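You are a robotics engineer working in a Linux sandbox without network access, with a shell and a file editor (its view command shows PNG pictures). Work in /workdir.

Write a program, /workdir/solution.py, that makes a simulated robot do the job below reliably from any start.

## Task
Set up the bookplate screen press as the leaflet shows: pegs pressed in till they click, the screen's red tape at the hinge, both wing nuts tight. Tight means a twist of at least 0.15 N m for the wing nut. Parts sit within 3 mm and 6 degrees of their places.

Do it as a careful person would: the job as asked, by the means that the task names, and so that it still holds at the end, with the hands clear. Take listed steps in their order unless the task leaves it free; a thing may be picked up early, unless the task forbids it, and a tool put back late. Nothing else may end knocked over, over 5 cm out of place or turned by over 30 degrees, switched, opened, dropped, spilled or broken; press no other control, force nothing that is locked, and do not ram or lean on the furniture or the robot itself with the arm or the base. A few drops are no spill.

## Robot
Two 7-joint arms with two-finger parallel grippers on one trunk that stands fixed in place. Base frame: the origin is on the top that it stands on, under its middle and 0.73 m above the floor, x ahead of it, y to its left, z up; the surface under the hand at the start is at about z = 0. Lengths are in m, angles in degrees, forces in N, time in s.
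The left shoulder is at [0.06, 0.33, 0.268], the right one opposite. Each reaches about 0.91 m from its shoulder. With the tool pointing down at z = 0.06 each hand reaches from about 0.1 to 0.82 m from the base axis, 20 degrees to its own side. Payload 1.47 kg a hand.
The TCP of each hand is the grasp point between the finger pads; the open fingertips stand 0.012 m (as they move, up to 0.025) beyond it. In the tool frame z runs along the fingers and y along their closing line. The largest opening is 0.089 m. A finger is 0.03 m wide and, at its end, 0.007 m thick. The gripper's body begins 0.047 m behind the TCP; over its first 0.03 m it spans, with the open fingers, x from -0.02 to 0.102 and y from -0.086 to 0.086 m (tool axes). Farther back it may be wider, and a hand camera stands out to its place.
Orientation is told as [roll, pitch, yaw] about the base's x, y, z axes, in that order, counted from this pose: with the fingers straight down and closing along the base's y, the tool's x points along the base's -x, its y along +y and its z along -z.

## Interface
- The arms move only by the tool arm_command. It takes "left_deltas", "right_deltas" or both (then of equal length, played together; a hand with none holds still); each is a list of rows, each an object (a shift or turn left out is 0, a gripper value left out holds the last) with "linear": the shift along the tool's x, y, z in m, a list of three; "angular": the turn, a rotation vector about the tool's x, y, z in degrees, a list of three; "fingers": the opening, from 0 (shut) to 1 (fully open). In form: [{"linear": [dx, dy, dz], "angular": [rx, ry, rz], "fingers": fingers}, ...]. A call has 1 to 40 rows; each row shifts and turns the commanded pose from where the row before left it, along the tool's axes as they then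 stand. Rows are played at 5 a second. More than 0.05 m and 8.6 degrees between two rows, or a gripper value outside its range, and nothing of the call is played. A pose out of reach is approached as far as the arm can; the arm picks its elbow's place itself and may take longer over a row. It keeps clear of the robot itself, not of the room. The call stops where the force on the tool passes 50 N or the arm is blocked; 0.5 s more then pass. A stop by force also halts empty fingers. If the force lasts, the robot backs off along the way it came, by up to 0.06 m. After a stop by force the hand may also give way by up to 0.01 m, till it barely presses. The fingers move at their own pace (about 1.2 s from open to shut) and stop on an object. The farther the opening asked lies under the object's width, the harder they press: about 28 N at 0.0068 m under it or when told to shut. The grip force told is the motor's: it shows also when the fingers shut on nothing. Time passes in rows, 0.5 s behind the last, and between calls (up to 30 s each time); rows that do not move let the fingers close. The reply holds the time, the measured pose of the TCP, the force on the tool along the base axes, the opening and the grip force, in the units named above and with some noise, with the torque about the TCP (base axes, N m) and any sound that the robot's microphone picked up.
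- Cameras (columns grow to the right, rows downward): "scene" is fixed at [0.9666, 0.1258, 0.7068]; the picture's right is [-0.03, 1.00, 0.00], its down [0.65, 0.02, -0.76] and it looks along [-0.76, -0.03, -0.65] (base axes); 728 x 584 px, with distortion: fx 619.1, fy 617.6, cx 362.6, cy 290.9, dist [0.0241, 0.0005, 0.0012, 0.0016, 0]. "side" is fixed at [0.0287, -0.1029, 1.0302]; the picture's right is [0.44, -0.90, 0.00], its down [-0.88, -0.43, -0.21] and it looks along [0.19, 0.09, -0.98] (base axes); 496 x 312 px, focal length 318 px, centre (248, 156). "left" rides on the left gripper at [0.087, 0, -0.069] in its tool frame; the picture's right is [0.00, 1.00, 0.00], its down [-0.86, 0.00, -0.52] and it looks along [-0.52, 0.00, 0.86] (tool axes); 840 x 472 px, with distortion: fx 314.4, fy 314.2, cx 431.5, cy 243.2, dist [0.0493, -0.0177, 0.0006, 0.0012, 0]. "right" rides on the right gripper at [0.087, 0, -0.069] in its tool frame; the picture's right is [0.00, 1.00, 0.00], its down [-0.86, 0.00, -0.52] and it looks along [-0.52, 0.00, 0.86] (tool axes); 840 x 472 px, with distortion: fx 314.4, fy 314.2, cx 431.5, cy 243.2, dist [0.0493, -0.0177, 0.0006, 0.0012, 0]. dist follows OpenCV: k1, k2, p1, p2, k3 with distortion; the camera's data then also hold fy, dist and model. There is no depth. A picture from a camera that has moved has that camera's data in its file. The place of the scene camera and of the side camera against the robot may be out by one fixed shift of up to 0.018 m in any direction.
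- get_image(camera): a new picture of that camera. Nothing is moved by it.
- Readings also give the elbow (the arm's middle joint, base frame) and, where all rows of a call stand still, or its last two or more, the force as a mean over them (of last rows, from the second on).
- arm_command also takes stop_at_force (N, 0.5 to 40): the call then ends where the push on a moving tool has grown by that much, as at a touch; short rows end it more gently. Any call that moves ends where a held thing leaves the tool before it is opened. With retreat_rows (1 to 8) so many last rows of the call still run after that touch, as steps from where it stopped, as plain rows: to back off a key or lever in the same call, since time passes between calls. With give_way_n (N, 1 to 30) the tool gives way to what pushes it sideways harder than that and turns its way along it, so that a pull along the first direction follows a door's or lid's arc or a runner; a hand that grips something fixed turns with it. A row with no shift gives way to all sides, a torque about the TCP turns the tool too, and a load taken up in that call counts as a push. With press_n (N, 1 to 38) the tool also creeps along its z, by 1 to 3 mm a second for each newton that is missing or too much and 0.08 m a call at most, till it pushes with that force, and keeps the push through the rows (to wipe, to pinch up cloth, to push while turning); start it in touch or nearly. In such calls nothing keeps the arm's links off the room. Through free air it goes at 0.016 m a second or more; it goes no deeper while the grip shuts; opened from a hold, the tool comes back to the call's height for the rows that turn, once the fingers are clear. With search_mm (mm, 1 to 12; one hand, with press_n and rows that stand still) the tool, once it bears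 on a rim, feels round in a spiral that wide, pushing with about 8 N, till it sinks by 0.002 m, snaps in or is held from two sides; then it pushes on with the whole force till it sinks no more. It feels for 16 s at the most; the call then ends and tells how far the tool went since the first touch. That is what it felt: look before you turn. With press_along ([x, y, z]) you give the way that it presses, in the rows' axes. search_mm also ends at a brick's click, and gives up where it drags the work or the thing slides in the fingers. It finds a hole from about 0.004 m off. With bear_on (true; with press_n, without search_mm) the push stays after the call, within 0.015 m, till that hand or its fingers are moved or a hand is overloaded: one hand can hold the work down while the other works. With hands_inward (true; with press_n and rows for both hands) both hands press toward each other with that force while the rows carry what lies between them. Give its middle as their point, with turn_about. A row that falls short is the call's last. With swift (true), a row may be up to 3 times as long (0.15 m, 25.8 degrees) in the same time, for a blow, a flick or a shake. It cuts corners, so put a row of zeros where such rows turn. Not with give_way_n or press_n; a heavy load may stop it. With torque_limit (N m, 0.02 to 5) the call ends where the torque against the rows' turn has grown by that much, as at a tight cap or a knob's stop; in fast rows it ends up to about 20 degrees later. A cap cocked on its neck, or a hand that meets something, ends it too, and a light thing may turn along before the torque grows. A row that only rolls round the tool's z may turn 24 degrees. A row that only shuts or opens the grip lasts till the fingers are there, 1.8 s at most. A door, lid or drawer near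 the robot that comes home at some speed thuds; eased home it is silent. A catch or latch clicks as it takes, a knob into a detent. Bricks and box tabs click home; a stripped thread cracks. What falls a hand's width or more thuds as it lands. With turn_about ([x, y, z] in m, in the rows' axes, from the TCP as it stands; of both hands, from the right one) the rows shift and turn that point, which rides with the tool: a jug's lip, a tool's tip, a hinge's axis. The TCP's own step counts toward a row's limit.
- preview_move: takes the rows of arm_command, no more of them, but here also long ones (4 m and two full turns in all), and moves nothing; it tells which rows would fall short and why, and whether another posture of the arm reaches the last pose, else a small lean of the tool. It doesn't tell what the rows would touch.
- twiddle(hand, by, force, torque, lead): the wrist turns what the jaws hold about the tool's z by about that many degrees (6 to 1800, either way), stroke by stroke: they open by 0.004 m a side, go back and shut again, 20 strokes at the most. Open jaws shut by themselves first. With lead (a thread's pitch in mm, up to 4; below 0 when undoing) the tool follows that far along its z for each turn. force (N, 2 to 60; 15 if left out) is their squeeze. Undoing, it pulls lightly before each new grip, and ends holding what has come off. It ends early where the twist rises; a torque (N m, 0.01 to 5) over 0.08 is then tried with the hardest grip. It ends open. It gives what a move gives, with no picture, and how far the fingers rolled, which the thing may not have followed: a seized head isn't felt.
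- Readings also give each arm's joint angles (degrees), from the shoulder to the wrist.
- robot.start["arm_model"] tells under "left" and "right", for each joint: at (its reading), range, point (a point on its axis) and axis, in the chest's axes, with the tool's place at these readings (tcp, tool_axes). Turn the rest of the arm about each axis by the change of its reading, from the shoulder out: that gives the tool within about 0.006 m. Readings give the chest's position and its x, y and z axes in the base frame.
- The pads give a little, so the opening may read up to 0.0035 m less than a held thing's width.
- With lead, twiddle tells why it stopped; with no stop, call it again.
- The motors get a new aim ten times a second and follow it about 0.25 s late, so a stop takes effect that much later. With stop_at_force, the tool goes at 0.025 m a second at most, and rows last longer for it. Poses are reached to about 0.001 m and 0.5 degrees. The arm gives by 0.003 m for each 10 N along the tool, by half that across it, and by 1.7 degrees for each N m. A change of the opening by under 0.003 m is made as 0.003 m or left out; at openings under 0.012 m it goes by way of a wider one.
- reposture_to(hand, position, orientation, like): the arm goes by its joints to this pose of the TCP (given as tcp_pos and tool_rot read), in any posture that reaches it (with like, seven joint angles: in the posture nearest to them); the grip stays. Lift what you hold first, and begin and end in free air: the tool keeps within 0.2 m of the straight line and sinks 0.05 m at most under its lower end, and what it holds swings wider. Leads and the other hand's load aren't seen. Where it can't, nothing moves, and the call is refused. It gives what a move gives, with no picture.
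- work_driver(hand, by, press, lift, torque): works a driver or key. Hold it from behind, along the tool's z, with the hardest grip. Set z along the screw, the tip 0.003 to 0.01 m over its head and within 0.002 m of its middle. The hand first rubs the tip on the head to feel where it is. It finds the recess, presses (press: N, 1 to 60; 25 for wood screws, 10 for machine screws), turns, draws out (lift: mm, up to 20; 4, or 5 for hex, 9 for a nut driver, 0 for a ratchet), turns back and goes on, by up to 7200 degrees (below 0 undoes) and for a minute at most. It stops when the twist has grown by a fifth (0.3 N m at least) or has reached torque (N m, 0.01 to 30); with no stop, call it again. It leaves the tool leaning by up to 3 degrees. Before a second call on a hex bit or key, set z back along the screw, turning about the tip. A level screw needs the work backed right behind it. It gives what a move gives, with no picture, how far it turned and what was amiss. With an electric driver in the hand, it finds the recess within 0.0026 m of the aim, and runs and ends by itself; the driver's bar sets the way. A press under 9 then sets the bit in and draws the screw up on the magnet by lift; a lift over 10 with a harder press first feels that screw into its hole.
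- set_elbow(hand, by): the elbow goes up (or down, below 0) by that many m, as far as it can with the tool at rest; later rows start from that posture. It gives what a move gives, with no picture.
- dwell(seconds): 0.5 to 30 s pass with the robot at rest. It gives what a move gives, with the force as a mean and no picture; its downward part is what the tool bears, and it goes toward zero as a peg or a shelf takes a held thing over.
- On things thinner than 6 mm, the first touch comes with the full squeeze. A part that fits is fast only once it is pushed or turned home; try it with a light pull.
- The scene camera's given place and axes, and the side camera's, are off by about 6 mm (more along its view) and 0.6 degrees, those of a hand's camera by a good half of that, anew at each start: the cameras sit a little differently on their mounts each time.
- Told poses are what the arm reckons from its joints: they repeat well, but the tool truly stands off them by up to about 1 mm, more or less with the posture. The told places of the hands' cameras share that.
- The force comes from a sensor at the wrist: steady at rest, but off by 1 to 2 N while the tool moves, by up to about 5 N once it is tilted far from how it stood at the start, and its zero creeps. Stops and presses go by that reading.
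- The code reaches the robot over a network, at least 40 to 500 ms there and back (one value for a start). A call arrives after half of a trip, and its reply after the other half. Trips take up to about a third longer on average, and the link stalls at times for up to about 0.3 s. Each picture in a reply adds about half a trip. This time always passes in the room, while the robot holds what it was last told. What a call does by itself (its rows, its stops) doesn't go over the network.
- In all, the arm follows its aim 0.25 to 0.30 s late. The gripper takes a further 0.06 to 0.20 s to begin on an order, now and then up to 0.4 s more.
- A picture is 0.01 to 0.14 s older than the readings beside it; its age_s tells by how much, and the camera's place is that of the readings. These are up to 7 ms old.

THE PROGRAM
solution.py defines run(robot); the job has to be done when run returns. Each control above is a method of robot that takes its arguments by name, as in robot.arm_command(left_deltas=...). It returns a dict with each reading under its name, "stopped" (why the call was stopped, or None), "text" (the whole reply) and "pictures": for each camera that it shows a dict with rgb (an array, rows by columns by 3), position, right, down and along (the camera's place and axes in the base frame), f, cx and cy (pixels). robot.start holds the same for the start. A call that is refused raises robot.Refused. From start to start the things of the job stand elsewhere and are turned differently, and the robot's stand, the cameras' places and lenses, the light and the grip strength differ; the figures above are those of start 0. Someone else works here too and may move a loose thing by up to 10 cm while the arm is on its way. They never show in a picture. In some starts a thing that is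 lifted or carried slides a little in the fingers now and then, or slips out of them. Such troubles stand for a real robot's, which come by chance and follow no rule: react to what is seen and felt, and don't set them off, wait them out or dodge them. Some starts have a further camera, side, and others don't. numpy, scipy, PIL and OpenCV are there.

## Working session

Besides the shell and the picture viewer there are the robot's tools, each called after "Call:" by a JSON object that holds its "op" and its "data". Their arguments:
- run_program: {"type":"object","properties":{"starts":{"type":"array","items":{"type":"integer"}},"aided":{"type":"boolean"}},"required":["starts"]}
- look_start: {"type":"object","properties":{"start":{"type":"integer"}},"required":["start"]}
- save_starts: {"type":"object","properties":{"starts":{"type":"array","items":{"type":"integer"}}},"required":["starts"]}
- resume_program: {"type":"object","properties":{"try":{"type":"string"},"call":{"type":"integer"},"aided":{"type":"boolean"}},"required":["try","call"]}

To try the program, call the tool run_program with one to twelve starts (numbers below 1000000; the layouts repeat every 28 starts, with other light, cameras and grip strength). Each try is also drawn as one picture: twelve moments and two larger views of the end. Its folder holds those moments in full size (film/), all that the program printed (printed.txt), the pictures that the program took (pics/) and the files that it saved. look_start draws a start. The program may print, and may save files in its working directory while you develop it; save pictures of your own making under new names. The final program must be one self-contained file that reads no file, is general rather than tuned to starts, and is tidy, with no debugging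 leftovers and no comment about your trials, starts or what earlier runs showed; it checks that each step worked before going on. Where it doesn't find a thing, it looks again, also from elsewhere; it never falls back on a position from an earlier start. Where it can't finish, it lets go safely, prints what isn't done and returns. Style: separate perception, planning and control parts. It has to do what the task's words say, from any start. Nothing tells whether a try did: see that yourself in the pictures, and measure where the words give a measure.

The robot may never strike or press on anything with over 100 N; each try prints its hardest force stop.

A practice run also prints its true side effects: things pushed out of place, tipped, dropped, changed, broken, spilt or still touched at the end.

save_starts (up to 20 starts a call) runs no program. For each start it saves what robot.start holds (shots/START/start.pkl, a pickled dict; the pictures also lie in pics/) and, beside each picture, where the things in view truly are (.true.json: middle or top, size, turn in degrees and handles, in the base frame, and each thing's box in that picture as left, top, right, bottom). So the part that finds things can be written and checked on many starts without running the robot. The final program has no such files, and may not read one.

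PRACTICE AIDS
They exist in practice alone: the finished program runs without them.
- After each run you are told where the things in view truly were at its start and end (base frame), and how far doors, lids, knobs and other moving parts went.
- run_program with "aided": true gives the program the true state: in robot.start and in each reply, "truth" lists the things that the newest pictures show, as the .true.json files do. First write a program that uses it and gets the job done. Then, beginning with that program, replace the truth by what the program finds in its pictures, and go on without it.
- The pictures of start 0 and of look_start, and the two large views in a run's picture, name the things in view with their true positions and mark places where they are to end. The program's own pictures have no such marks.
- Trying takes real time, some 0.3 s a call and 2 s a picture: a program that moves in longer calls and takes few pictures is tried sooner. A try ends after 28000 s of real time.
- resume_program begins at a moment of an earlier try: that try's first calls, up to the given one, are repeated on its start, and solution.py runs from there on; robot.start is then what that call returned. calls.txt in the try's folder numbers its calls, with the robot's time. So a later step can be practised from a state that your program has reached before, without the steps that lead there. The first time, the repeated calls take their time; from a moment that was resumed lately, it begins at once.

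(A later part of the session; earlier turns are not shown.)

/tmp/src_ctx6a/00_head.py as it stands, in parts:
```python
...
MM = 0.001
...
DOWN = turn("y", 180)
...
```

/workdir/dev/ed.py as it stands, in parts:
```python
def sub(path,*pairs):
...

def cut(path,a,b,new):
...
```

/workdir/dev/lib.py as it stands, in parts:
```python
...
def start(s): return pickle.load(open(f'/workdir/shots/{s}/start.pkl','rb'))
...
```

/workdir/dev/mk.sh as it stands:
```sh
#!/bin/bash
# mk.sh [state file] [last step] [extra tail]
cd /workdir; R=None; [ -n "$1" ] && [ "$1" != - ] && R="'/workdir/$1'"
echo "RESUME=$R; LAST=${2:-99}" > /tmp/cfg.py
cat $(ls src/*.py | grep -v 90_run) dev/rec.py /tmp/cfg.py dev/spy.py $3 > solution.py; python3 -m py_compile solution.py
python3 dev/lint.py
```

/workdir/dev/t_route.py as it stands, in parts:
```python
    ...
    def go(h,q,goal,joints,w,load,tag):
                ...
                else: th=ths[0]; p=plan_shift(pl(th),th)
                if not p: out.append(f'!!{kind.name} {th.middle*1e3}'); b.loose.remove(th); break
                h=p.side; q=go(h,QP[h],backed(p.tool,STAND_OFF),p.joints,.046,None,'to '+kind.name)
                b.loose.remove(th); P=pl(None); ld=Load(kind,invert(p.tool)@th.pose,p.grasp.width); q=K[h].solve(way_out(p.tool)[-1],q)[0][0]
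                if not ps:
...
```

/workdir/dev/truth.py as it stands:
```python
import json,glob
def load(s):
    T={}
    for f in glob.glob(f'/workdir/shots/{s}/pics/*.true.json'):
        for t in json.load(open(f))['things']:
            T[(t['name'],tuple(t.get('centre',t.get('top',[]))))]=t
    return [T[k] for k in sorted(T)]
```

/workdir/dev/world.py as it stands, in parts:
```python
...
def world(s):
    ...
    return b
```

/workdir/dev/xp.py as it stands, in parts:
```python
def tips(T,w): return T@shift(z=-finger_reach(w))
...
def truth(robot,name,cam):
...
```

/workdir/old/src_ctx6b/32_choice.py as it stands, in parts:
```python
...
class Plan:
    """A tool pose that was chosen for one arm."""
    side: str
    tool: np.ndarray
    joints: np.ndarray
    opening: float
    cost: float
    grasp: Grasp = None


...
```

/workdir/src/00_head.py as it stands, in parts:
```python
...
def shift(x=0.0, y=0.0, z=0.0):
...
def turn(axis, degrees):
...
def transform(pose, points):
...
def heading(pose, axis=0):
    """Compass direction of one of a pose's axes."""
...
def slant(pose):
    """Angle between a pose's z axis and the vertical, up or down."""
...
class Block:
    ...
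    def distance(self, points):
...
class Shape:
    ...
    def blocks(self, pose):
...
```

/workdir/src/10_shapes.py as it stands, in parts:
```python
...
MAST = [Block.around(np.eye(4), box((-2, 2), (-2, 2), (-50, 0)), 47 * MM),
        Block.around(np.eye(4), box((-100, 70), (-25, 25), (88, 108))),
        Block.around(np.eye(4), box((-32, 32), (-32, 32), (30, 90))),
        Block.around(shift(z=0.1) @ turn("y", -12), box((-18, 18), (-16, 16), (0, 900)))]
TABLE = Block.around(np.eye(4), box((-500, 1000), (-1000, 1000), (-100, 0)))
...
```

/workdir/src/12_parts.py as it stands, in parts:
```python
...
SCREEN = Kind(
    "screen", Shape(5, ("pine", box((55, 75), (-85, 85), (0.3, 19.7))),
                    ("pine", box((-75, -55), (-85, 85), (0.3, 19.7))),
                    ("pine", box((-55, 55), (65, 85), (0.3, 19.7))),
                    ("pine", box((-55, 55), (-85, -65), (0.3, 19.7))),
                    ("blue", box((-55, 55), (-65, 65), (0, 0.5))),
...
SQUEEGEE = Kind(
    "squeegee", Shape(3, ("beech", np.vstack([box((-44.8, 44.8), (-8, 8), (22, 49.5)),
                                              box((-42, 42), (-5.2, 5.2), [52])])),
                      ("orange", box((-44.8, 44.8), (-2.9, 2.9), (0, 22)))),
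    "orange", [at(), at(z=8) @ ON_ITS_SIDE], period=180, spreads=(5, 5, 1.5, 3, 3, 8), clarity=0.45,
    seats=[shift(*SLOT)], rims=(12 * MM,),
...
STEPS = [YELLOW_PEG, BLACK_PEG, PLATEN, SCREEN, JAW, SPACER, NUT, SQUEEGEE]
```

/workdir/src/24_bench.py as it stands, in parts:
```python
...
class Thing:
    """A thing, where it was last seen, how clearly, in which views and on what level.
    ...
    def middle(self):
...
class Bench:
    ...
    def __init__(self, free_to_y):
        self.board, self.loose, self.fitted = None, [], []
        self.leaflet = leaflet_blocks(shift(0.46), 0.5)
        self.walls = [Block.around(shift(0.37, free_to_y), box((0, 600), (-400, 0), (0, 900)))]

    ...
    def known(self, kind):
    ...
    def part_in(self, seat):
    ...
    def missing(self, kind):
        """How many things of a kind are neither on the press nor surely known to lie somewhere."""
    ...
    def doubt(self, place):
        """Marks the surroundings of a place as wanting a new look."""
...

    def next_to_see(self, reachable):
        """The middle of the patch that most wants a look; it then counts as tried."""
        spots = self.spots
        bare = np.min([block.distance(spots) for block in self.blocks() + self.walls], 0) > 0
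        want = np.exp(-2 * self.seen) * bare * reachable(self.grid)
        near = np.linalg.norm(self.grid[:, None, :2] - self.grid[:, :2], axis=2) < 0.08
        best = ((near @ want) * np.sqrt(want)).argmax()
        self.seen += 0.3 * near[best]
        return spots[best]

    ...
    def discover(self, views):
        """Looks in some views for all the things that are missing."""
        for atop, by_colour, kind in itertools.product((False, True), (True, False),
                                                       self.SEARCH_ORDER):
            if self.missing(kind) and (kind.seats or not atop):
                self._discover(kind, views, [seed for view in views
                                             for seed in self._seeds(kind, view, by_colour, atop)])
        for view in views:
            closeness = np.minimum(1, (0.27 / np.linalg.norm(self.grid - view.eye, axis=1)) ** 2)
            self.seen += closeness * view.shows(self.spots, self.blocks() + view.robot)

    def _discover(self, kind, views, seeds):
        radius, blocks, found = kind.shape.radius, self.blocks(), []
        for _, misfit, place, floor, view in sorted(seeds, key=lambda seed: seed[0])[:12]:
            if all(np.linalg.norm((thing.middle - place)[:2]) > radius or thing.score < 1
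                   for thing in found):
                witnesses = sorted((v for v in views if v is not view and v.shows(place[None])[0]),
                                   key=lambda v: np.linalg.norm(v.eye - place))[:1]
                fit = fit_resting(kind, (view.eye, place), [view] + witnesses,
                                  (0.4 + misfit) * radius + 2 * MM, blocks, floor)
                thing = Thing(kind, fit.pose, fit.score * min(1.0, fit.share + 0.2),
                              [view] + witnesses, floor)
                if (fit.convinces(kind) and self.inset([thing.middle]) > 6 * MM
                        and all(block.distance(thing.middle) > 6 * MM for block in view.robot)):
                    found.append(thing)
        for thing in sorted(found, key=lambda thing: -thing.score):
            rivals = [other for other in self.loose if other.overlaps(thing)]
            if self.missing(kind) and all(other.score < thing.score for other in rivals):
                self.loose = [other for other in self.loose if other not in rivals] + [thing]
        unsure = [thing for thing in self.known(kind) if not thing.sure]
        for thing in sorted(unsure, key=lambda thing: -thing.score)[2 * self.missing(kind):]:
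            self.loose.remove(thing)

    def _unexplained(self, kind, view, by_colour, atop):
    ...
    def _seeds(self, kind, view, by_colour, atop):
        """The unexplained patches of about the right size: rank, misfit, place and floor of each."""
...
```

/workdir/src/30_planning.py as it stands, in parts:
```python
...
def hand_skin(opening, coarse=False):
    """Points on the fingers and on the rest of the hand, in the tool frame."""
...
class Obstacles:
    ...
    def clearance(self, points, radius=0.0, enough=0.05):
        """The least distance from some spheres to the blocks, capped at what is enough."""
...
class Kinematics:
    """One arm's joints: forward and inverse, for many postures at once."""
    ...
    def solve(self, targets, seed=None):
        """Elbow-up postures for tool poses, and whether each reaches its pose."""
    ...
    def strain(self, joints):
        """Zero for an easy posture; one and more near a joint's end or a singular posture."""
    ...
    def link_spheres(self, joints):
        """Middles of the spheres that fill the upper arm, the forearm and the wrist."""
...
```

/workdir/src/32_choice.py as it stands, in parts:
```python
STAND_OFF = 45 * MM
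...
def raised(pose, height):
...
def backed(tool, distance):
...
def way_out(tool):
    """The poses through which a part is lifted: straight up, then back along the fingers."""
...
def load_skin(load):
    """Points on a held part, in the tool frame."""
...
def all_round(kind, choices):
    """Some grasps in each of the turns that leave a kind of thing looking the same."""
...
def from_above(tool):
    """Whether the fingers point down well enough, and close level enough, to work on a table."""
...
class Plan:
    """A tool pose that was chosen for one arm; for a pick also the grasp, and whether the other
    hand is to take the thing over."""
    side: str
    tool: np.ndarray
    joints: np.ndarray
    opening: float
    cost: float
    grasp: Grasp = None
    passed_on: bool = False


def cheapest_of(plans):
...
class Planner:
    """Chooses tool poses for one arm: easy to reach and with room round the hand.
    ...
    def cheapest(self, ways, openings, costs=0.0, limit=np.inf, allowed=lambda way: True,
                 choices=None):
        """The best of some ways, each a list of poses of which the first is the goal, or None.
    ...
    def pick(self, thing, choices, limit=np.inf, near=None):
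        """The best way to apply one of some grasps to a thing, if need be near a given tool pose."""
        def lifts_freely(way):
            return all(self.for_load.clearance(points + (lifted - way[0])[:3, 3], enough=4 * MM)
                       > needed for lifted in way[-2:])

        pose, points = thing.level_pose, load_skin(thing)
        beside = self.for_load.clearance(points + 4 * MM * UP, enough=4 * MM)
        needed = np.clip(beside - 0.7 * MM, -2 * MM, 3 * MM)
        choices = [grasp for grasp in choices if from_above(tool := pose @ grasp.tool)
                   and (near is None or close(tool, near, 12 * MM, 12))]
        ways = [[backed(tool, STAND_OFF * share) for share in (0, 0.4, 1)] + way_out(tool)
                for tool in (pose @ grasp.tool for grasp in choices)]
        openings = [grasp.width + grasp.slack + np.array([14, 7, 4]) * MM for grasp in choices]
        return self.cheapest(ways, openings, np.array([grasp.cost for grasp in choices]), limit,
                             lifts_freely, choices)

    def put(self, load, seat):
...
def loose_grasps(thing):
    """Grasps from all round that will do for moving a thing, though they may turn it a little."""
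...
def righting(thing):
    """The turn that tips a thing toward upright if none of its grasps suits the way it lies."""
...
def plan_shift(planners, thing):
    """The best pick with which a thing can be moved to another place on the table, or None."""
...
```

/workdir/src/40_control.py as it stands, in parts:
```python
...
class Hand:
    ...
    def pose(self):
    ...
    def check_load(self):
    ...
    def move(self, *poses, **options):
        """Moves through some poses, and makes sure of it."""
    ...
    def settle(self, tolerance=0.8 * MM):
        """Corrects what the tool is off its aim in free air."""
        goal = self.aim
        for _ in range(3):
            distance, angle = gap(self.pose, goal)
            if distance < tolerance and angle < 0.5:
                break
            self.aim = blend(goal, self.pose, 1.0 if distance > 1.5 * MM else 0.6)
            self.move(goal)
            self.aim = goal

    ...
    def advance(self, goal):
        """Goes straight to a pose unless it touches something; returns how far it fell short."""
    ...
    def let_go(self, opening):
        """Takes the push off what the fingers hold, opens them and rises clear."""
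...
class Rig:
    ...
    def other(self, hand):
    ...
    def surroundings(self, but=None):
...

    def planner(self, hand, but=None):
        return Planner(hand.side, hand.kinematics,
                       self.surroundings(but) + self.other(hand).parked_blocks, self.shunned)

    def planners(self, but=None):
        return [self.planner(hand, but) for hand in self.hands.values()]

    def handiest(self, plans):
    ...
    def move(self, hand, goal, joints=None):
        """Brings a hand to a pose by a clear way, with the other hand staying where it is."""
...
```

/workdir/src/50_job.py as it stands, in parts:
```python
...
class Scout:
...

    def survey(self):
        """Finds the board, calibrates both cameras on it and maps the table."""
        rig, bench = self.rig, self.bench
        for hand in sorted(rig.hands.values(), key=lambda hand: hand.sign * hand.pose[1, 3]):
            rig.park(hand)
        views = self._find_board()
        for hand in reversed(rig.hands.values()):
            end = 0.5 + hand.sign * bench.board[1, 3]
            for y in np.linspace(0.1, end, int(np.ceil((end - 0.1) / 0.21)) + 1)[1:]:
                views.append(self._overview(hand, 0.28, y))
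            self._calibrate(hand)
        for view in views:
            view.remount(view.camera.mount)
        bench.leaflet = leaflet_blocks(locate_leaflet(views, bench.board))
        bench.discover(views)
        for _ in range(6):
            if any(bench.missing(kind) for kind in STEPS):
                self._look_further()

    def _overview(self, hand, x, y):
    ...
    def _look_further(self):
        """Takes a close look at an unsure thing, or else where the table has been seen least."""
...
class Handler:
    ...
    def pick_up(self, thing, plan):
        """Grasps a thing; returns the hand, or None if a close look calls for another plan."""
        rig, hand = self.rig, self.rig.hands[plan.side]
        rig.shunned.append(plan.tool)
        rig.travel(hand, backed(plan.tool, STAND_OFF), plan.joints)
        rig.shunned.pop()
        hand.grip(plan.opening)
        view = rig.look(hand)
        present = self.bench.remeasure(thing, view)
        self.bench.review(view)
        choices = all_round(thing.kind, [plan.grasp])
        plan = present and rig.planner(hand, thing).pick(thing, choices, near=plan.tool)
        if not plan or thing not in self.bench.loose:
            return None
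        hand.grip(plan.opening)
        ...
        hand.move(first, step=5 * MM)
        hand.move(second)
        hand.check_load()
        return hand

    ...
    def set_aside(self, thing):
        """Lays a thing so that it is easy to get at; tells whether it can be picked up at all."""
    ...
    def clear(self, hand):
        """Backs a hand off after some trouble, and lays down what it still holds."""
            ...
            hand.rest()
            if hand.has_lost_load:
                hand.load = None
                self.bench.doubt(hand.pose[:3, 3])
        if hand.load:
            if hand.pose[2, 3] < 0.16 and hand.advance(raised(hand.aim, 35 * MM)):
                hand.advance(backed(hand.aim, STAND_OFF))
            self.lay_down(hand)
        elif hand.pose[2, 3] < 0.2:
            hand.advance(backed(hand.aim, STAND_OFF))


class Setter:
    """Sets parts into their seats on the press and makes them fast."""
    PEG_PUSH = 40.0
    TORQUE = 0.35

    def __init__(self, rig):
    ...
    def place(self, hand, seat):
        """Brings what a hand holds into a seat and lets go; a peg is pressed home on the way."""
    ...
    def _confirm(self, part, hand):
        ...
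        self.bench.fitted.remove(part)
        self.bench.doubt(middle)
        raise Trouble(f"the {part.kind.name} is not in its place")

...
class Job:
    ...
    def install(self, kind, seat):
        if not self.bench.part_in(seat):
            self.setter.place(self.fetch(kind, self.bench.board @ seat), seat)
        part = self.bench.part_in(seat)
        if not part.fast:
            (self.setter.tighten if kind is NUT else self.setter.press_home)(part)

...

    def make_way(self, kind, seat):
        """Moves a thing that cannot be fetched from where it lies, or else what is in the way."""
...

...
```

```bash
cd /workdir && export OMP_NUM_THREADS=1; cat dev/world.py; cat > /tmp/l14.py <<'E'
exec(open('/workdir/dev/world.py').read())
np.set_printoptions(precision=1,suppress=True,linewidth=200)
s=14; b=world(s); st=start(s); K={h:Kinematics(st,h) for h in('left','right')}; O={'left':'right','right':'left'}
PK={h:shift(.2,sg*.52,.26)@turn('z',sg*100)@DOWN for h,sg in(('left',1),('right',-1))}
QP={h:K[h].solve(PK[h])[0][0] for h in K}
PB={h:K[h].blocks(QP[h],PK[h],.089,Kinematics.BERTH) for h in K}
th=min(b.loose,key=lambda t:np.hypot(t.middle[0]-.157,t.middle[1]-.285))
print(th.middle*1e3,heading(th.pose),slant(th.pose))
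for t in b.loose:
    if np.linalg.norm(t.middle-th.middle)<.2: print(t.kind.name,t.middle*1e3,heading(t.pose))
for h in K:
    P=Planner(h,K[h],b.blocks(th)+b.walls+[TABLE]+PB[O[h]])
    gs=[g for g in [*th.kind.puts,*loose_grasps(th)] if from_above(th.pose@g.tool)]
    T=np.array([th.pose@g.tool for g in gs]); q,ok=K[h].solve(T); sr=K[h].strain(q)
    q2,ok2=K[h].solve(np.array([way_out(t)[-1] for t in T]),q)
    print(h,len(gs),(ok&(sr<1)).sum())
    rows=[]
    for g,t,qq,o,s_,o2,s2 in zip(gs,T,q,ok,sr,ok2,K[h].strain(q2)):
        if o and s_<1:
            f,bd=hand_skin(round(g.width+g.slack+.004,3))
            rows.append((P.for_hand.clearance(transform(t,f))*1e3,P.for_hand.clearance(transform(t,bd))*1e3,P.for_links.clearance(K[h].link_spheres(qq),.055)*1e3,g.cost,slant(t),heading(t,2),s_,o2,s2))
    rows=np.array(rows); print(rows[np.argsort(-np.minimum(rows[:,0]+3,rows[:,1:3].min(1)))][:12])
E
python3 /tmp/l14.py; ls shots/14/pics
```

```text
exec(open('/workdir/dev/lib2.py').read())
import truth,time
KN={'yellow':YELLOW_PEG,'black':BLACK_PEG,'platen':PLATEN,'screen':SCREEN,'clamp':JAW,'spacer':SPACER,'wing':NUT,'squeegee':SQUEEGEE,'rack':RACK,'jaw rest':JAW_REST}
def tpose(t):
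    K=[K for k,K in KN.items() if k in t['name']]
    if not K: return None
    K=K[0]; y=t['yaw']; tl=t['tilt']
    if K in(RACK,JAW_REST): return Thing(K,shift(*t['centre'][:2])@turn('z',y))
    if K is JAW: R=turn('z',y+90)@turn('y',-tl); rest=at(z={23:12.8,0:26}.get(tl,15))@R
    elif tl>45: rest=turn('z',y+(270 if 'peg' in K.name else 90 if tl==90 else 270))@K.rests[2 if K is NUT else 1]
    else: rest=turn('z',y+90)@K.rests[0]
    m=transform(rest,K.shape.middle); return Thing(K,shift(t['centre'][0]-m[0],t['centre'][1]-m[1])@rest)
PIV={16:(.457,.13)}
def world(s):
    T=truth.load(s); H=[t for t in T if 'hinge' in t['name']]; B=shift(*H[0]['pivot'][:2]) if H else shift(*PIV[s]); L=[t for t in T if t['name']=='leaflet']
    b=Bench(-.42); b.set_board(B); b.leaflet=leaflet_blocks(shift(L[0]['centre'][0]-.095,L[0]['centre'][1])@turn('z',L[0]['yaw']+90) if L else B@at(70))
    for t in T:
        th=tpose(t) if 'yaw' in t else None
        if th and not any(o.kind is th.kind and np.linalg.norm(o.middle-th.middle)<.005 for o in b.loose): b.loose.append(th)
    return b
[157.  285.    5.3] -114.99999999999997 22.999999999999993
jaw [157.  285.    5.3] -114.99999999999997
left 310 42
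[[   7.7   17.6   50.     2.1   30.   155.     0.7    1.     0.3]
 [   2.8   17.6   50.     2.3   30.   140.     0.7    1.     0.4]
 [  -0.9   17.6   50.     2.3   30.   170.     0.7    1.     0.4]
 [  -6.8   14.6   50.     2.3   30.   125.     0.9    1.     0.4]
 [  -2.5   -4.    50.     2.6   45.   125.     0.     1.     0. ]
 [   3.4   -5.7   50.     2.6   45.   170.     0.     1.     0. ]
 [  -6.6   -5.7   50.     2.6   45.  -175.     0.     1.     0. ]
 [   7.    -5.7   50.     2.6   45.   140.     0.     1.     0. ]
 [  10.    -5.7   50.     2.4   45.   155.     0.     1.     0. ]
 [ -10.8    9.6   50.     2.3   30.  -175.     0.8    1.     0.4]
 [ -11.9    5.7   50.     2.4   45.   110.     0.1    1.     0. ]
 [ -14.5    5.7   50.     2.4   45.  -160.     0.1    1.     0. ]]
right 310 210
[[   9.5   17.6   14.1    2.1   30.   155.     0.     1.     0. ]
 [   9.5   13.1   32.6    2.9   60.   170.     0.     1.     0. ]
 [   9.5   13.1   32.6    2.9   60.   140.     0.     1.     0. ]
 [   9.    13.1   32.6    2.7   60.   155.     0.     1.     0. ]
 [   1.6    9.6   32.7    2.9   60.   125.     0.3    1.     0.2]
 [   1.    17.6   12.7    2.3   30.   170.     0.     1.     0. ]
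 [   0.9   17.6   12.6    2.3   30.   140.     0.     1.     0. ]
 [  -4.7   -4.    48.1    2.6   45.   125.     0.1    1.     0. ]
 [  -7.6    4.3   40.5    2.7   60.   110.     0.8    1.     0.7]
 [  -4.6   -5.7   49.8    2.6   45.  -175.     0.1    1.     0.1]
 [   5.3   -5.7   50.     2.6   45.   170.     0.     1.     0. ]
 [   5.2   -5.7   50.     2.6   45.   140.     0.     1.     0. ]]
000_left.json
000_left.png
000_left.true.json
000_right.json
000_right.png
000_right.true.json
000_scene.json
000_scene.png
000_scene.true.json
000_side.json
000_side.png
000_side.true.json
```

```bash
cd /workdir && export OMP_NUM_THREADS=1; cat >> /tmp/l14.py <<'E'
print(righting(th))
for h in K:
    P=Planner(h,K[h],b.blocks(th)+b.walls+[TABLE]+PB[O[h]])
    c=Planner.crowding
    def cr(s,way,j,o):
        f,bd=hand_skin(o); r=c(s,way,j,o)
        if abs(heading(way[0],2)-155)<1: print(h,'slant',slant(way[0]),o,r,[round(s.for_hand.clearance(transform(p,f))*1e3,1) for p in way],[round(s.for_hand.clearance(transform(p,bd))*1e3,1) for p in way])
        return r
    Planner.crowding=cr
    print(plan_shift([P],th)); Planner.crowding=c
E
python3 /tmp/l14.py | tail -n +29 | head -50
```

```text
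[[1. 0. 0. 0.]
 [0. 1. 0. 0.]
 [0. 0. 1. 0.]
 [0. 0. 0. 1.]]
left slant 45.0 0.074 inf [11.9, 24.6, 43.7, 15.0, 34.4] [-5.7, -1.5, 17.6, 1.8, 22.3]
left slant 45.0 0.067 inf [10.5, 23.2, 42.3, 12.5, 32.1] [-5.7, -1.5, 17.6, 1.8, 22.3]
left slant 45.0 0.064 inf [10.0, 22.7, 41.8, 11.6, 31.2] [-5.7, -1.5, 17.6, 1.8, 22.3]
left slant 59.99999999999999 0.074 inf [10.3, 19.3, 27.5, 21.2, 40.8] [-26.1, -17.1, -9.8, -10.1, -9.1]
left slant 59.99999999999999 0.067 inf [9.3, 18.3, 27.4, 18.5, 39.8] [-26.1, -17.1, -9.8, -10.1, -9.1]
left slant 59.99999999999999 0.064 inf [9.0, 18.0, 27.5, 17.4, 39.5] [-26.1, -17.1, -9.8, -10.1, -9.1]
left slant 29.999999999999993 0.074 0.2957514572350236 [10.7, 19.1, 31.8, 10.7, 24.2] [17.6, 33.2, 50.0, 28.1, 46.5]
Plan(side='left', tool=array([[ 0.8, -0.4, -0.5,  0.2],
       [-0.4, -0.9,  0.2,  0.3],
       [-0.5, -0. , -0.9,  0. ],
       [ 0. ,  0. ,  0. ,  1. ]]), joints=array([ 25. , -20.4,  -0. , 174.2,  -0. ,  56.2,  -0. ]), opening=np.float64(0.074), cost=np.float64(3.7963623477700508), grasp=Grasp(tips=array([[-0.2,  0.9, -0.3, -0. ],
       [ 0.9,  0. , -0.5, -0. ],
       [-0.5, -0.4, -0.8,  0. ],
       [ 0. ,  0. ,  0. ,  1. ]]), width=0.023800004959106447, cost=np.float64(2.4603403285116423), slack=np.float64(0.03634277405783399)), passed_on=False)
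right slant 14.999999999999996 0.074 inf [12.7, 17.0, 23.5, 12.7, 19.6] [-8.7, -8.7, -8.7, -12.8, -12.8]
right slant 14.999999999999996 0.067 inf [10.9, 15.3, 21.9, 10.9, 18.0] [-8.7, -8.7, -8.7, -12.8, -12.8]
right slant 14.999999999999996 0.064 inf [10.2, 14.6, 21.2, 10.2, 17.3] [-8.7, -8.7, -8.7, -12.8, -12.8]
right slant 14.999999999999996 0.074 inf [12.7, 17.0, 23.5, 12.7, 19.6] [-61.2, -70.4, -74.2, -73.0, -78.4]
right slant 14.999999999999996 0.067 inf [10.9, 15.3, 21.9, 10.9, 18.0] [-61.2, -70.4, -74.2, -73.0, -78.4]
right slant 14.999999999999996 0.064 inf [10.2, 14.6, 21.2, 10.2, 17.3] [-61.2, -70.4, -74.2, -73.0, -78.4]
right slant 29.99999999999998 0.074 inf [12.6, 21.0, 33.7, 12.6, 26.1] [-39.1, -39.2, -39.2, -47.1, -47.2]
right slant 29.99999999999998 0.067 inf [10.4, 18.9, 31.7, 10.4, 24.1] [-39.1, -39.2, -39.2, -47.1, -47.2]
right slant 29.99999999999998 0.064 inf [9.5, 18.0, 30.9, 9.5, 23.3] [-39.1, -39.2, -39.2, -47.1, -47.2]
right slant 29.999999999999993 0.074 0.4340282694494224 [12.6, 21.0, 33.7, 12.6, 26.1] [17.6, 26.9, 26.9, 18.8, 18.8]
right slant 29.999999999999993 0.067 0.4340282694494224 [10.4, 18.9, 31.7, 10.4, 24.1] [17.6, 26.9, 26.9, 18.8, 18.8]
right slant 29.999999999999993 0.064 0.4340282694494224 [9.5, 18.0, 30.9, 9.5, 23.3] [17.6, 26.9, 26.9, 18.8, 18.8]
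Plan(side='right', tool=array([[ 0.8, -0.4, -0.5,  0.2],
       [-0.4, -0.9,  0.2,  0.3],
       [-0.5, -0. , -0.9,  0. ],
       [ 0. ,  0. ,  0. ,  1. ]]), joints=array([72.3, 41.9,  0.1, 93. , 41.1, 48.8, 68.7]), opening=np.float64(0.074), cost=np.float64(2.8943685979610647), grasp=Grasp(tips=array([[-0.2,  0.9, -0.3, -0. ],
       [ 0.9,  0. , -0.5, -0. ],
       [-0.5, -0.4, -0.8,  0. ],
       [ 0. ,  0. ,  0. ,  1. ]]), width=0.023800004959106447, cost=np.float64(2.4603403285116423), slack=np.float64(0.03634277405783399)), passed_on=False)
```

```bash
cd /workdir && export OMP_NUM_THREADS=1; (python3 dev/t_route.py 8 > /tmp/r8.txt &); python3 dev/t_route.py 14; sleep 5; cat /tmp/r8.txt
```

```text
14 !!jaw [157.  285.    5.3] n29 segs2.1 hops3.4 max5 cpu1/13s
8 S:yellow peg0.5 S:squeegee5.3 n36 segs2.3 hops3.5 max6 cpu2/17s
```

```bash
cd /workdir && export OMP_NUM_THREADS=1; sed "s/if not p: out.append/if not p: print([(t.kind.name,t.middle*1e3,slant(t.pose),heading(t.pose)) for t in b.loose]); print(th.pose); out.append/" dev/t_route.py > /tmp/tr.py; python3 /tmp/tr.py 14; python3 - <<'E'
import sys; sys.path.insert(0,'/workdir/dev')
import truth
print([t for t in truth.load(14) if 'clamp' in t['name']])
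E
```

```text
[('jaw', array([157. , 285. ,   5.3]), 22.999999999999993, -114.99999999999997), ('screen', array([356., 170.,  10.]), 0.0, 0.0), ('squeegee', array([ 263., -191.,   26.]), 0.0, 9.0), ('spacer', array([ 411. , -184. ,    4.5]), 0.0, -57.00000000000001), ('spacer', array([ 529. , -162. ,    4.5]), 0.0, 73.0), ('wing nut', array([443.,  17.,   7.]), 90.0, 93.0), ('wing nut', array([451., -93.,   7.]), 90.0, -71.0)]
[[-0.4  0.9  0.2  0.2]
 [-0.8 -0.4  0.4  0.3]
 [ 0.4  0.   0.9  0. ]
 [ 0.   0.   0.   1. ]]
14 !!jaw [157.  285.    5.3] n29 segs2.1 hops3.4 max5 cpu1/13s
[{'name': 'red clamp jaw', 'centre': [0.157, 0.285, 0.005], 'size': [0.024, 0.054, 0.028], 'yaw': 155.0, 'tilt': 23, 'foot_top_z': [-0.018, 0.029]}, {'name': 'red clamp jaw', 'centre': [0.196, 0.495, 0.005], 'size': [0.024, 0.054, 0.028], 'yaw': 85.0, 'tilt': 23, 'foot_top_z': [-0.018, 0.029]}]
```

```bash
cd /workdir && export OMP_NUM_THREADS=1; sed -i "s/^    for t in T:$/    for t in [t for t in T if 'press' not in t['name']]:/" dev/world.py; python3 - <<'E'
import sys; sys.path.insert(0,'/workdir/dev')
import truth
print(sorted({t['name'] for s in range(28) for t in truth.load(s)}))
E
cat > /tmp/l8.py <<'E'
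exec(open('/workdir/dev/world.py').read())
np.set_printoptions(precision=1,suppress=True,linewidth=200)
s=8; b=world(s); st=start(s); K={h:Kinematics(st,h) for h in('left','right')}; O={'left':'right','right':'left'}
PK={h:shift(.2,sg*.52,.26)@turn('z',sg*100)@DOWN for h,sg in(('left',1),('right',-1))}
QP={h:K[h].solve(PK[h])[0][0] for h in K}
PB={h:K[h].blocks(QP[h],PK[h],.089,Kinematics.BERTH) for h in K}
th=b.known(SQUEEGEE)[0]; b.loose=[t for t in b.loose if not t.kind.seats or t is th]; b.fitted=[Thing(k,s) for k in STEPS[:-1] for s in k.seats]
print(th.middle*1e3,heading(th.pose),slant(th.pose),b.board[:2,3])
for h in K:
    P=Planner(h,K[h],b.blocks(th)+b.walls+[TABLE]+PB[O[h]])
    p=plan_shift([P],th)
    if p: print(h,p.cost,p.grasp.cost,p.grasp.tips[:3,3]*1e3,slant(p.tool),heading(p.tool,2),heading(p.tool,1),p.opening,p.joints,K[h].strain(p.joints))
    print(P.for_load.clearance(load_skin(th)+.004*UP)*1e3, min(bl.distance(load_skin(th)).min() for bl in MAST)*1e3)
    for g in all_round(SQUEEGEE,SQUEEGEE.puts):
        t=th.pose@g.tool; q,ok=K[h].solve(t); f,bd=hand_skin(.02); way=[t,backed(t,.045),*way_out(t)]
        c=[min(P.for_hand.clearance(transform(w,x)) for w in way)*1e3 for x in (f,bd)]+[min(P.for_load.clearance(load_skin(th)+(w-t)[:3,3]) for w in way[2:])*1e3]
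        if ok[0] and min(c[:2])>-5: print('  ',g.tips[0,3]*1e3,round(slant(t)),round(heading(t,2)),np.array(c),K[h].strain(q))
E
python3 /tmp/l8.py
```

```text
['black rest peg', 'bookplate screen', 'hinge bar', 'leaflet', 'peg rack', 'red clamp jaw', 'screen press board', 'small squeegee', 'teal platen', 'white spacer', 'wing nut', 'yellow register peg']
[ 81. -15.  26.] 101.0 0.0 [0.4 0.2]
left 5.3247950075275075 4.066026204121812 [ 7.3  4.2 41. ] 45.00000000000001 131.00000190734863 -138.9999980926514 0.073 [ 74.1  26.3  -0.  115.7  17.7  80.6  15.3] [0.]
3.900000000000001 22.9182376642061
   -2.9067330857304747 30 101 [-3.3  3.8 -2.6] [0.]
   -2.9067330857304747 30 101 [-3.3  3.8 -2.6] [1.7]
   -25.0 0 101 [ 1.9 -4.6 -3.7] [0.]
   -19.358276060075937 15 101 [ 4.1  8.4 -4. ] [0.]
   -15.906733085730478 30 101 [ 6.  16.4 -2.6] [0.]
   -25.0 0 -79 [ 1.9 -4.6 -3.7] [1.4]
   -19.358276060075937 15 101 [ 4.1  8.4 -4. ] [1.6]
   -15.906733085730478 30 101 [ 6.  16.4 -2.6] [1.7]
right 5.806299908448658 5.066905698619489 [ 6.  6. 41.] 45.00000000000001 146.00000190734863 -123.99999809265135 0.089 [ 61.3  -4.6  -0.3 161.6  72.7  47.5  31.8] [0.]
3.900000000000001 22.9182376642061
   -2.9067330857304747 30 101 [-3.3  3.8 -2.6] [1.9]
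   -2.9067330857304747 30 101 [-3.3  3.8 -2.6] [1.9]
   -25.0 0 101 [ 1.9 -4.6 -3.7] [0.7]
   -19.358276060075937 15 101 [ 4.1  8.4 -4. ] [0.9]
   -15.906733085730478 30 101 [ 6.  16.4 -2.6] [1.9]
   -25.0 0 -79 [ 1.9 -4.6 -3.7] [0.1]
   -19.358276060075937 15 101 [ 4.1  8.4 -4. ] [0.9]
   -15.906733085730478 30 101 [ 6.  16.4 -2.6] [1.9]
```

View /workdir/shots/8/pics/000_scene.png

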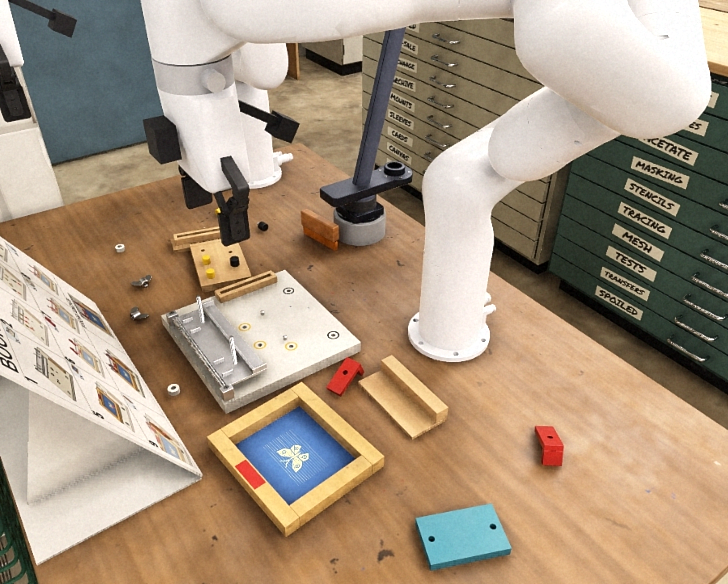

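```bash
cd /workdir && export OMP_NUM_THREADS=1; cat dev/ed.py; cat > /tmp/e3.py <<'E'
import sys; sys.path.insert(0,'/workdir/dev')
from ed import *
sub('src/32_choice.py',
'''    """A tool pose that was chosen for one arm; for a pick also the grasp, and whether the other
    hand is to take the thing over."""''',
'''    """A tool pose that was chosen for one arm.

    A pick also has its grasp, and tells whether the other hand is to take the thing over and
    whether there is room to draw it back along the fingers.
    """''',
'''    passed_on: bool = False
''','''    passed_on: bool = False
    draws_back: bool = True
''',
'''        def lifts_freely(way):
            return all(self.for_load.clearance(points + (lifted - way[0])[:3, 3], enough=4 * MM)
                       > needed for lifted in way[-2:])
''','''        def has_room(tool, stage):
            lifted = points + (way_out(tool)[stage] - tool)[:3, 3]
            return self.for_load.clearance(lifted, enough=4 * MM) > needed
''',
'''        return self.cheapest(ways, openings, np.array([grasp.cost for grasp in choices]), limit,
                             lifts_freely, choices)
''','''        plan = self.cheapest(ways, openings, np.array([grasp.cost for grasp in choices]), limit,
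                             lambda way: has_room(way[0], 0), choices)
        return plan and replace(plan, draws_back=has_room(plan.tool, 1))
''')
sub('src/24_bench.py',
'''        self.board, self.loose, self.fitted = None, [], []
''','''        self.board, self.loose, self.fitted, self.fallen = None, [], [], set()
''',
'''    def next_to_see(self, reachable):''','''    def lose(self, kind, place):
        """Notes that a thing fell near a place; it may now lie on top of others."""
        self.fallen.add(kind)
        self.doubt(place)

    def next_to_see(self, reachable):''',
'''            if self.missing(kind) and (kind.seats or not atop):
                self._discover(kind, views, [seed for view in views
                                             for seed in self._seeds(kind, view, by_colour, atop)])
''','''            if self.missing(kind) and (kind in self.fallen or not atop):
                self._discover(kind, views, [seed for view in views
                                             for seed in self._seeds(kind, view, by_colour, atop)])
            unsure = [thing for thing in self.known(kind) if not thing.sure]
            for thing in sorted(unsure, key=lambda thing: -thing.score)[2 * self.missing(kind):]:
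                self.loose.remove(thing)
''',
'''                self.loose = [other for other in self.loose if other not in rivals] + [thing]
        unsure = [thing for thing in self.known(kind) if not thing.sure]
        for thing in sorted(unsure, key=lambda thing: -thing.score)[2 * self.missing(kind):]:
            self.loose.remove(thing)
''','''                self.loose = [other for other in self.loose if other not in rivals] + [thing]
''')
sub('src/40_control.py',
'''    def planner(self, hand, but=None):
        return Planner(hand.side, hand.kinematics,
                       self.surroundings(but) + self.other(hand).parked_blocks, self.shunned)

    def planners(self, but=None):
        return [self.planner(hand, but) for hand in self.hands.values()]
''','''    def planner(self, hand, but=None, also=()):
        blocks = [*self.surroundings(but), *self.other(hand).parked_blocks, *also]
        return Planner(hand.side, hand.kinematics, blocks, self.shunned)

    def planners(self, but=None, also=()):
        return [self.planner(hand, but, also) for hand in self.hands.values()]
''')
sub('src/50_job.py',
'''    def survey(self):
        """Finds the board, calibrates both cameras on it and maps the table."""
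        rig, bench''','''    def survey(self):
        """Maps the table, and takes some closer looks if parts are still missing then."""
        if not self.bench.loose:
            self._map_table()
        for _ in range(6):
            if any(self.bench.missing(kind) for kind in STEPS):
                self._look_further()

    def _map_table(self):
        """Finds the board, calibrates both cameras on it and looks over the whole table."""
        rig, bench''',
'''        bench.discover(views)
        for _ in range(6):
            if any(bench.missing(kind) for kind in STEPS):
                self._look_further()
''','''        bench.discover(views)
''',
'''        hand.move(second)
        hand.check_load()
''','''        if plan.draws_back:
            hand.move(second)
        hand.check_load()
''',
'''            if hand.has_lost_load:
                hand.load = None
                self.bench.doubt(hand.pose[:3, 3])
''','''            if hand.has_lost_load:
                self.bench.lose(hand.load.kind, hand.pose[:3, 3])
                hand.load = None
''',
'''            hand.advance(backed(hand.aim, STAND_OFF))


class Setter:''','''            hand.advance(backed(hand.aim, STAND_OFF))

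    def release(self, hand):
        """Lowers what a hand holds onto whatever is under it and lets go."""
        if hand.load:
            self.bench.lose(hand.load.kind, hand.pose[:3, 3])
            hand.advance(raised(hand.aim, -hand.aim[2, 3]))
            hand.let_go(hand.opening + 10 * MM)


class Setter:''',
'''        self.bench.doubt(middle)
        raise''','''        self.bench.lose(part.kind, middle)
        raise''',
'''        if not self.bench.part_in(seat):
            self.setter.place(''','''        if not self.bench.part_in(seat):
            if kind is SCREEN:
                self.make_room(kind, self.bench.board @ seat)
            self.setter.place(''',
'''    def make_way(self, kind, seat):''','''    def make_room(self, kind, seat):
        """Moves the things at which no hand could get once a part is in a seat."""
        for thing in [thing for thing in self.bench.loose if thing.kind.seats and thing.sure]:
            planners = self.rig.planners(thing, kind.shape.blocks(seat))
            if thing.kind is not kind and not plan_shift(planners, thing):
                self.handler.set_aside(thing)

    def make_way(self, kind, seat):''',
'''            for _ in range(3):
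                try:
                    self.handler.clear(hand)
                    break
''','''            for remedy in (self.handler.clear,) * 3 + (self.handler.release,):
                try:
                    remedy(hand)
                    break
''')
E
python3 /tmp/e3.py; sed -i 's/q=K\[h\].solve(way_out(p.tool)\[-1\],q)/q=K[h].solve(way_out(p.tool)[int(p.draws_back)],q)/' dev/t_route.py; python3 dev/t_route.py 8 14
```

```text
def sub(path,*pairs):
    p='/workdir/'+path; s=open(p).read()
    for a,b in zip(pairs[::2],pairs[1::2]):
        assert s.count(a)==1,(path,s.count(a),a[:80]); s=s.replace(a,b)
    open(p,'w').write(s)

def cut(path,a,b,new):
    p='/workdir/'+path; s=open(p).read(); i=s.index(a); j=s.index(b,i) if b else len(s); open(p,'w').write(s[:i]+new+s[j:])
8 S:yellow peg0.5 n34 segs2.3 hops3.5 max6 cpu2/15s
14 !!jaw [157.  285.    5.3] n29 segs2.1 hops3.4 max5 cpu1/12s
```

```bash
cd /workdir && cat > /tmp/e4.py <<'E'
import sys; sys.path.insert(0,'/workdir/dev')
from ed import *
cut('src/50_job.py','    def make_room(','    def make_way(','''    def make_room(self, kind, seat):
        """Moves the things at which no hand could get once a part is in a seat."""
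        def shut_in(thing):
            return not plan_shift(self.rig.planners(thing, kind.shape.blocks(seat)), thing)

        later = STEPS[STEPS.index(kind) + 1:]
        for _ in range(4):
            things = [thing for thing in self.bench.loose if thing.kind in later and thing.sure]
            if not any(map(self.handler.set_aside, filter(shut_in, things))):
                break

''')
E
python3 /tmp/e4.py; dev/mk.sh - 99; rm -rf old/src_ctx7a; cp -r src old/src_ctx7a; df -h /workdir | tail -1
```

```text
undefined self in top
undefined points in top
undefined enters in top
undefined leaves in top
no attribute part.tolist 1930
/dev/vda        252G  2.2G   79G   3% /
```

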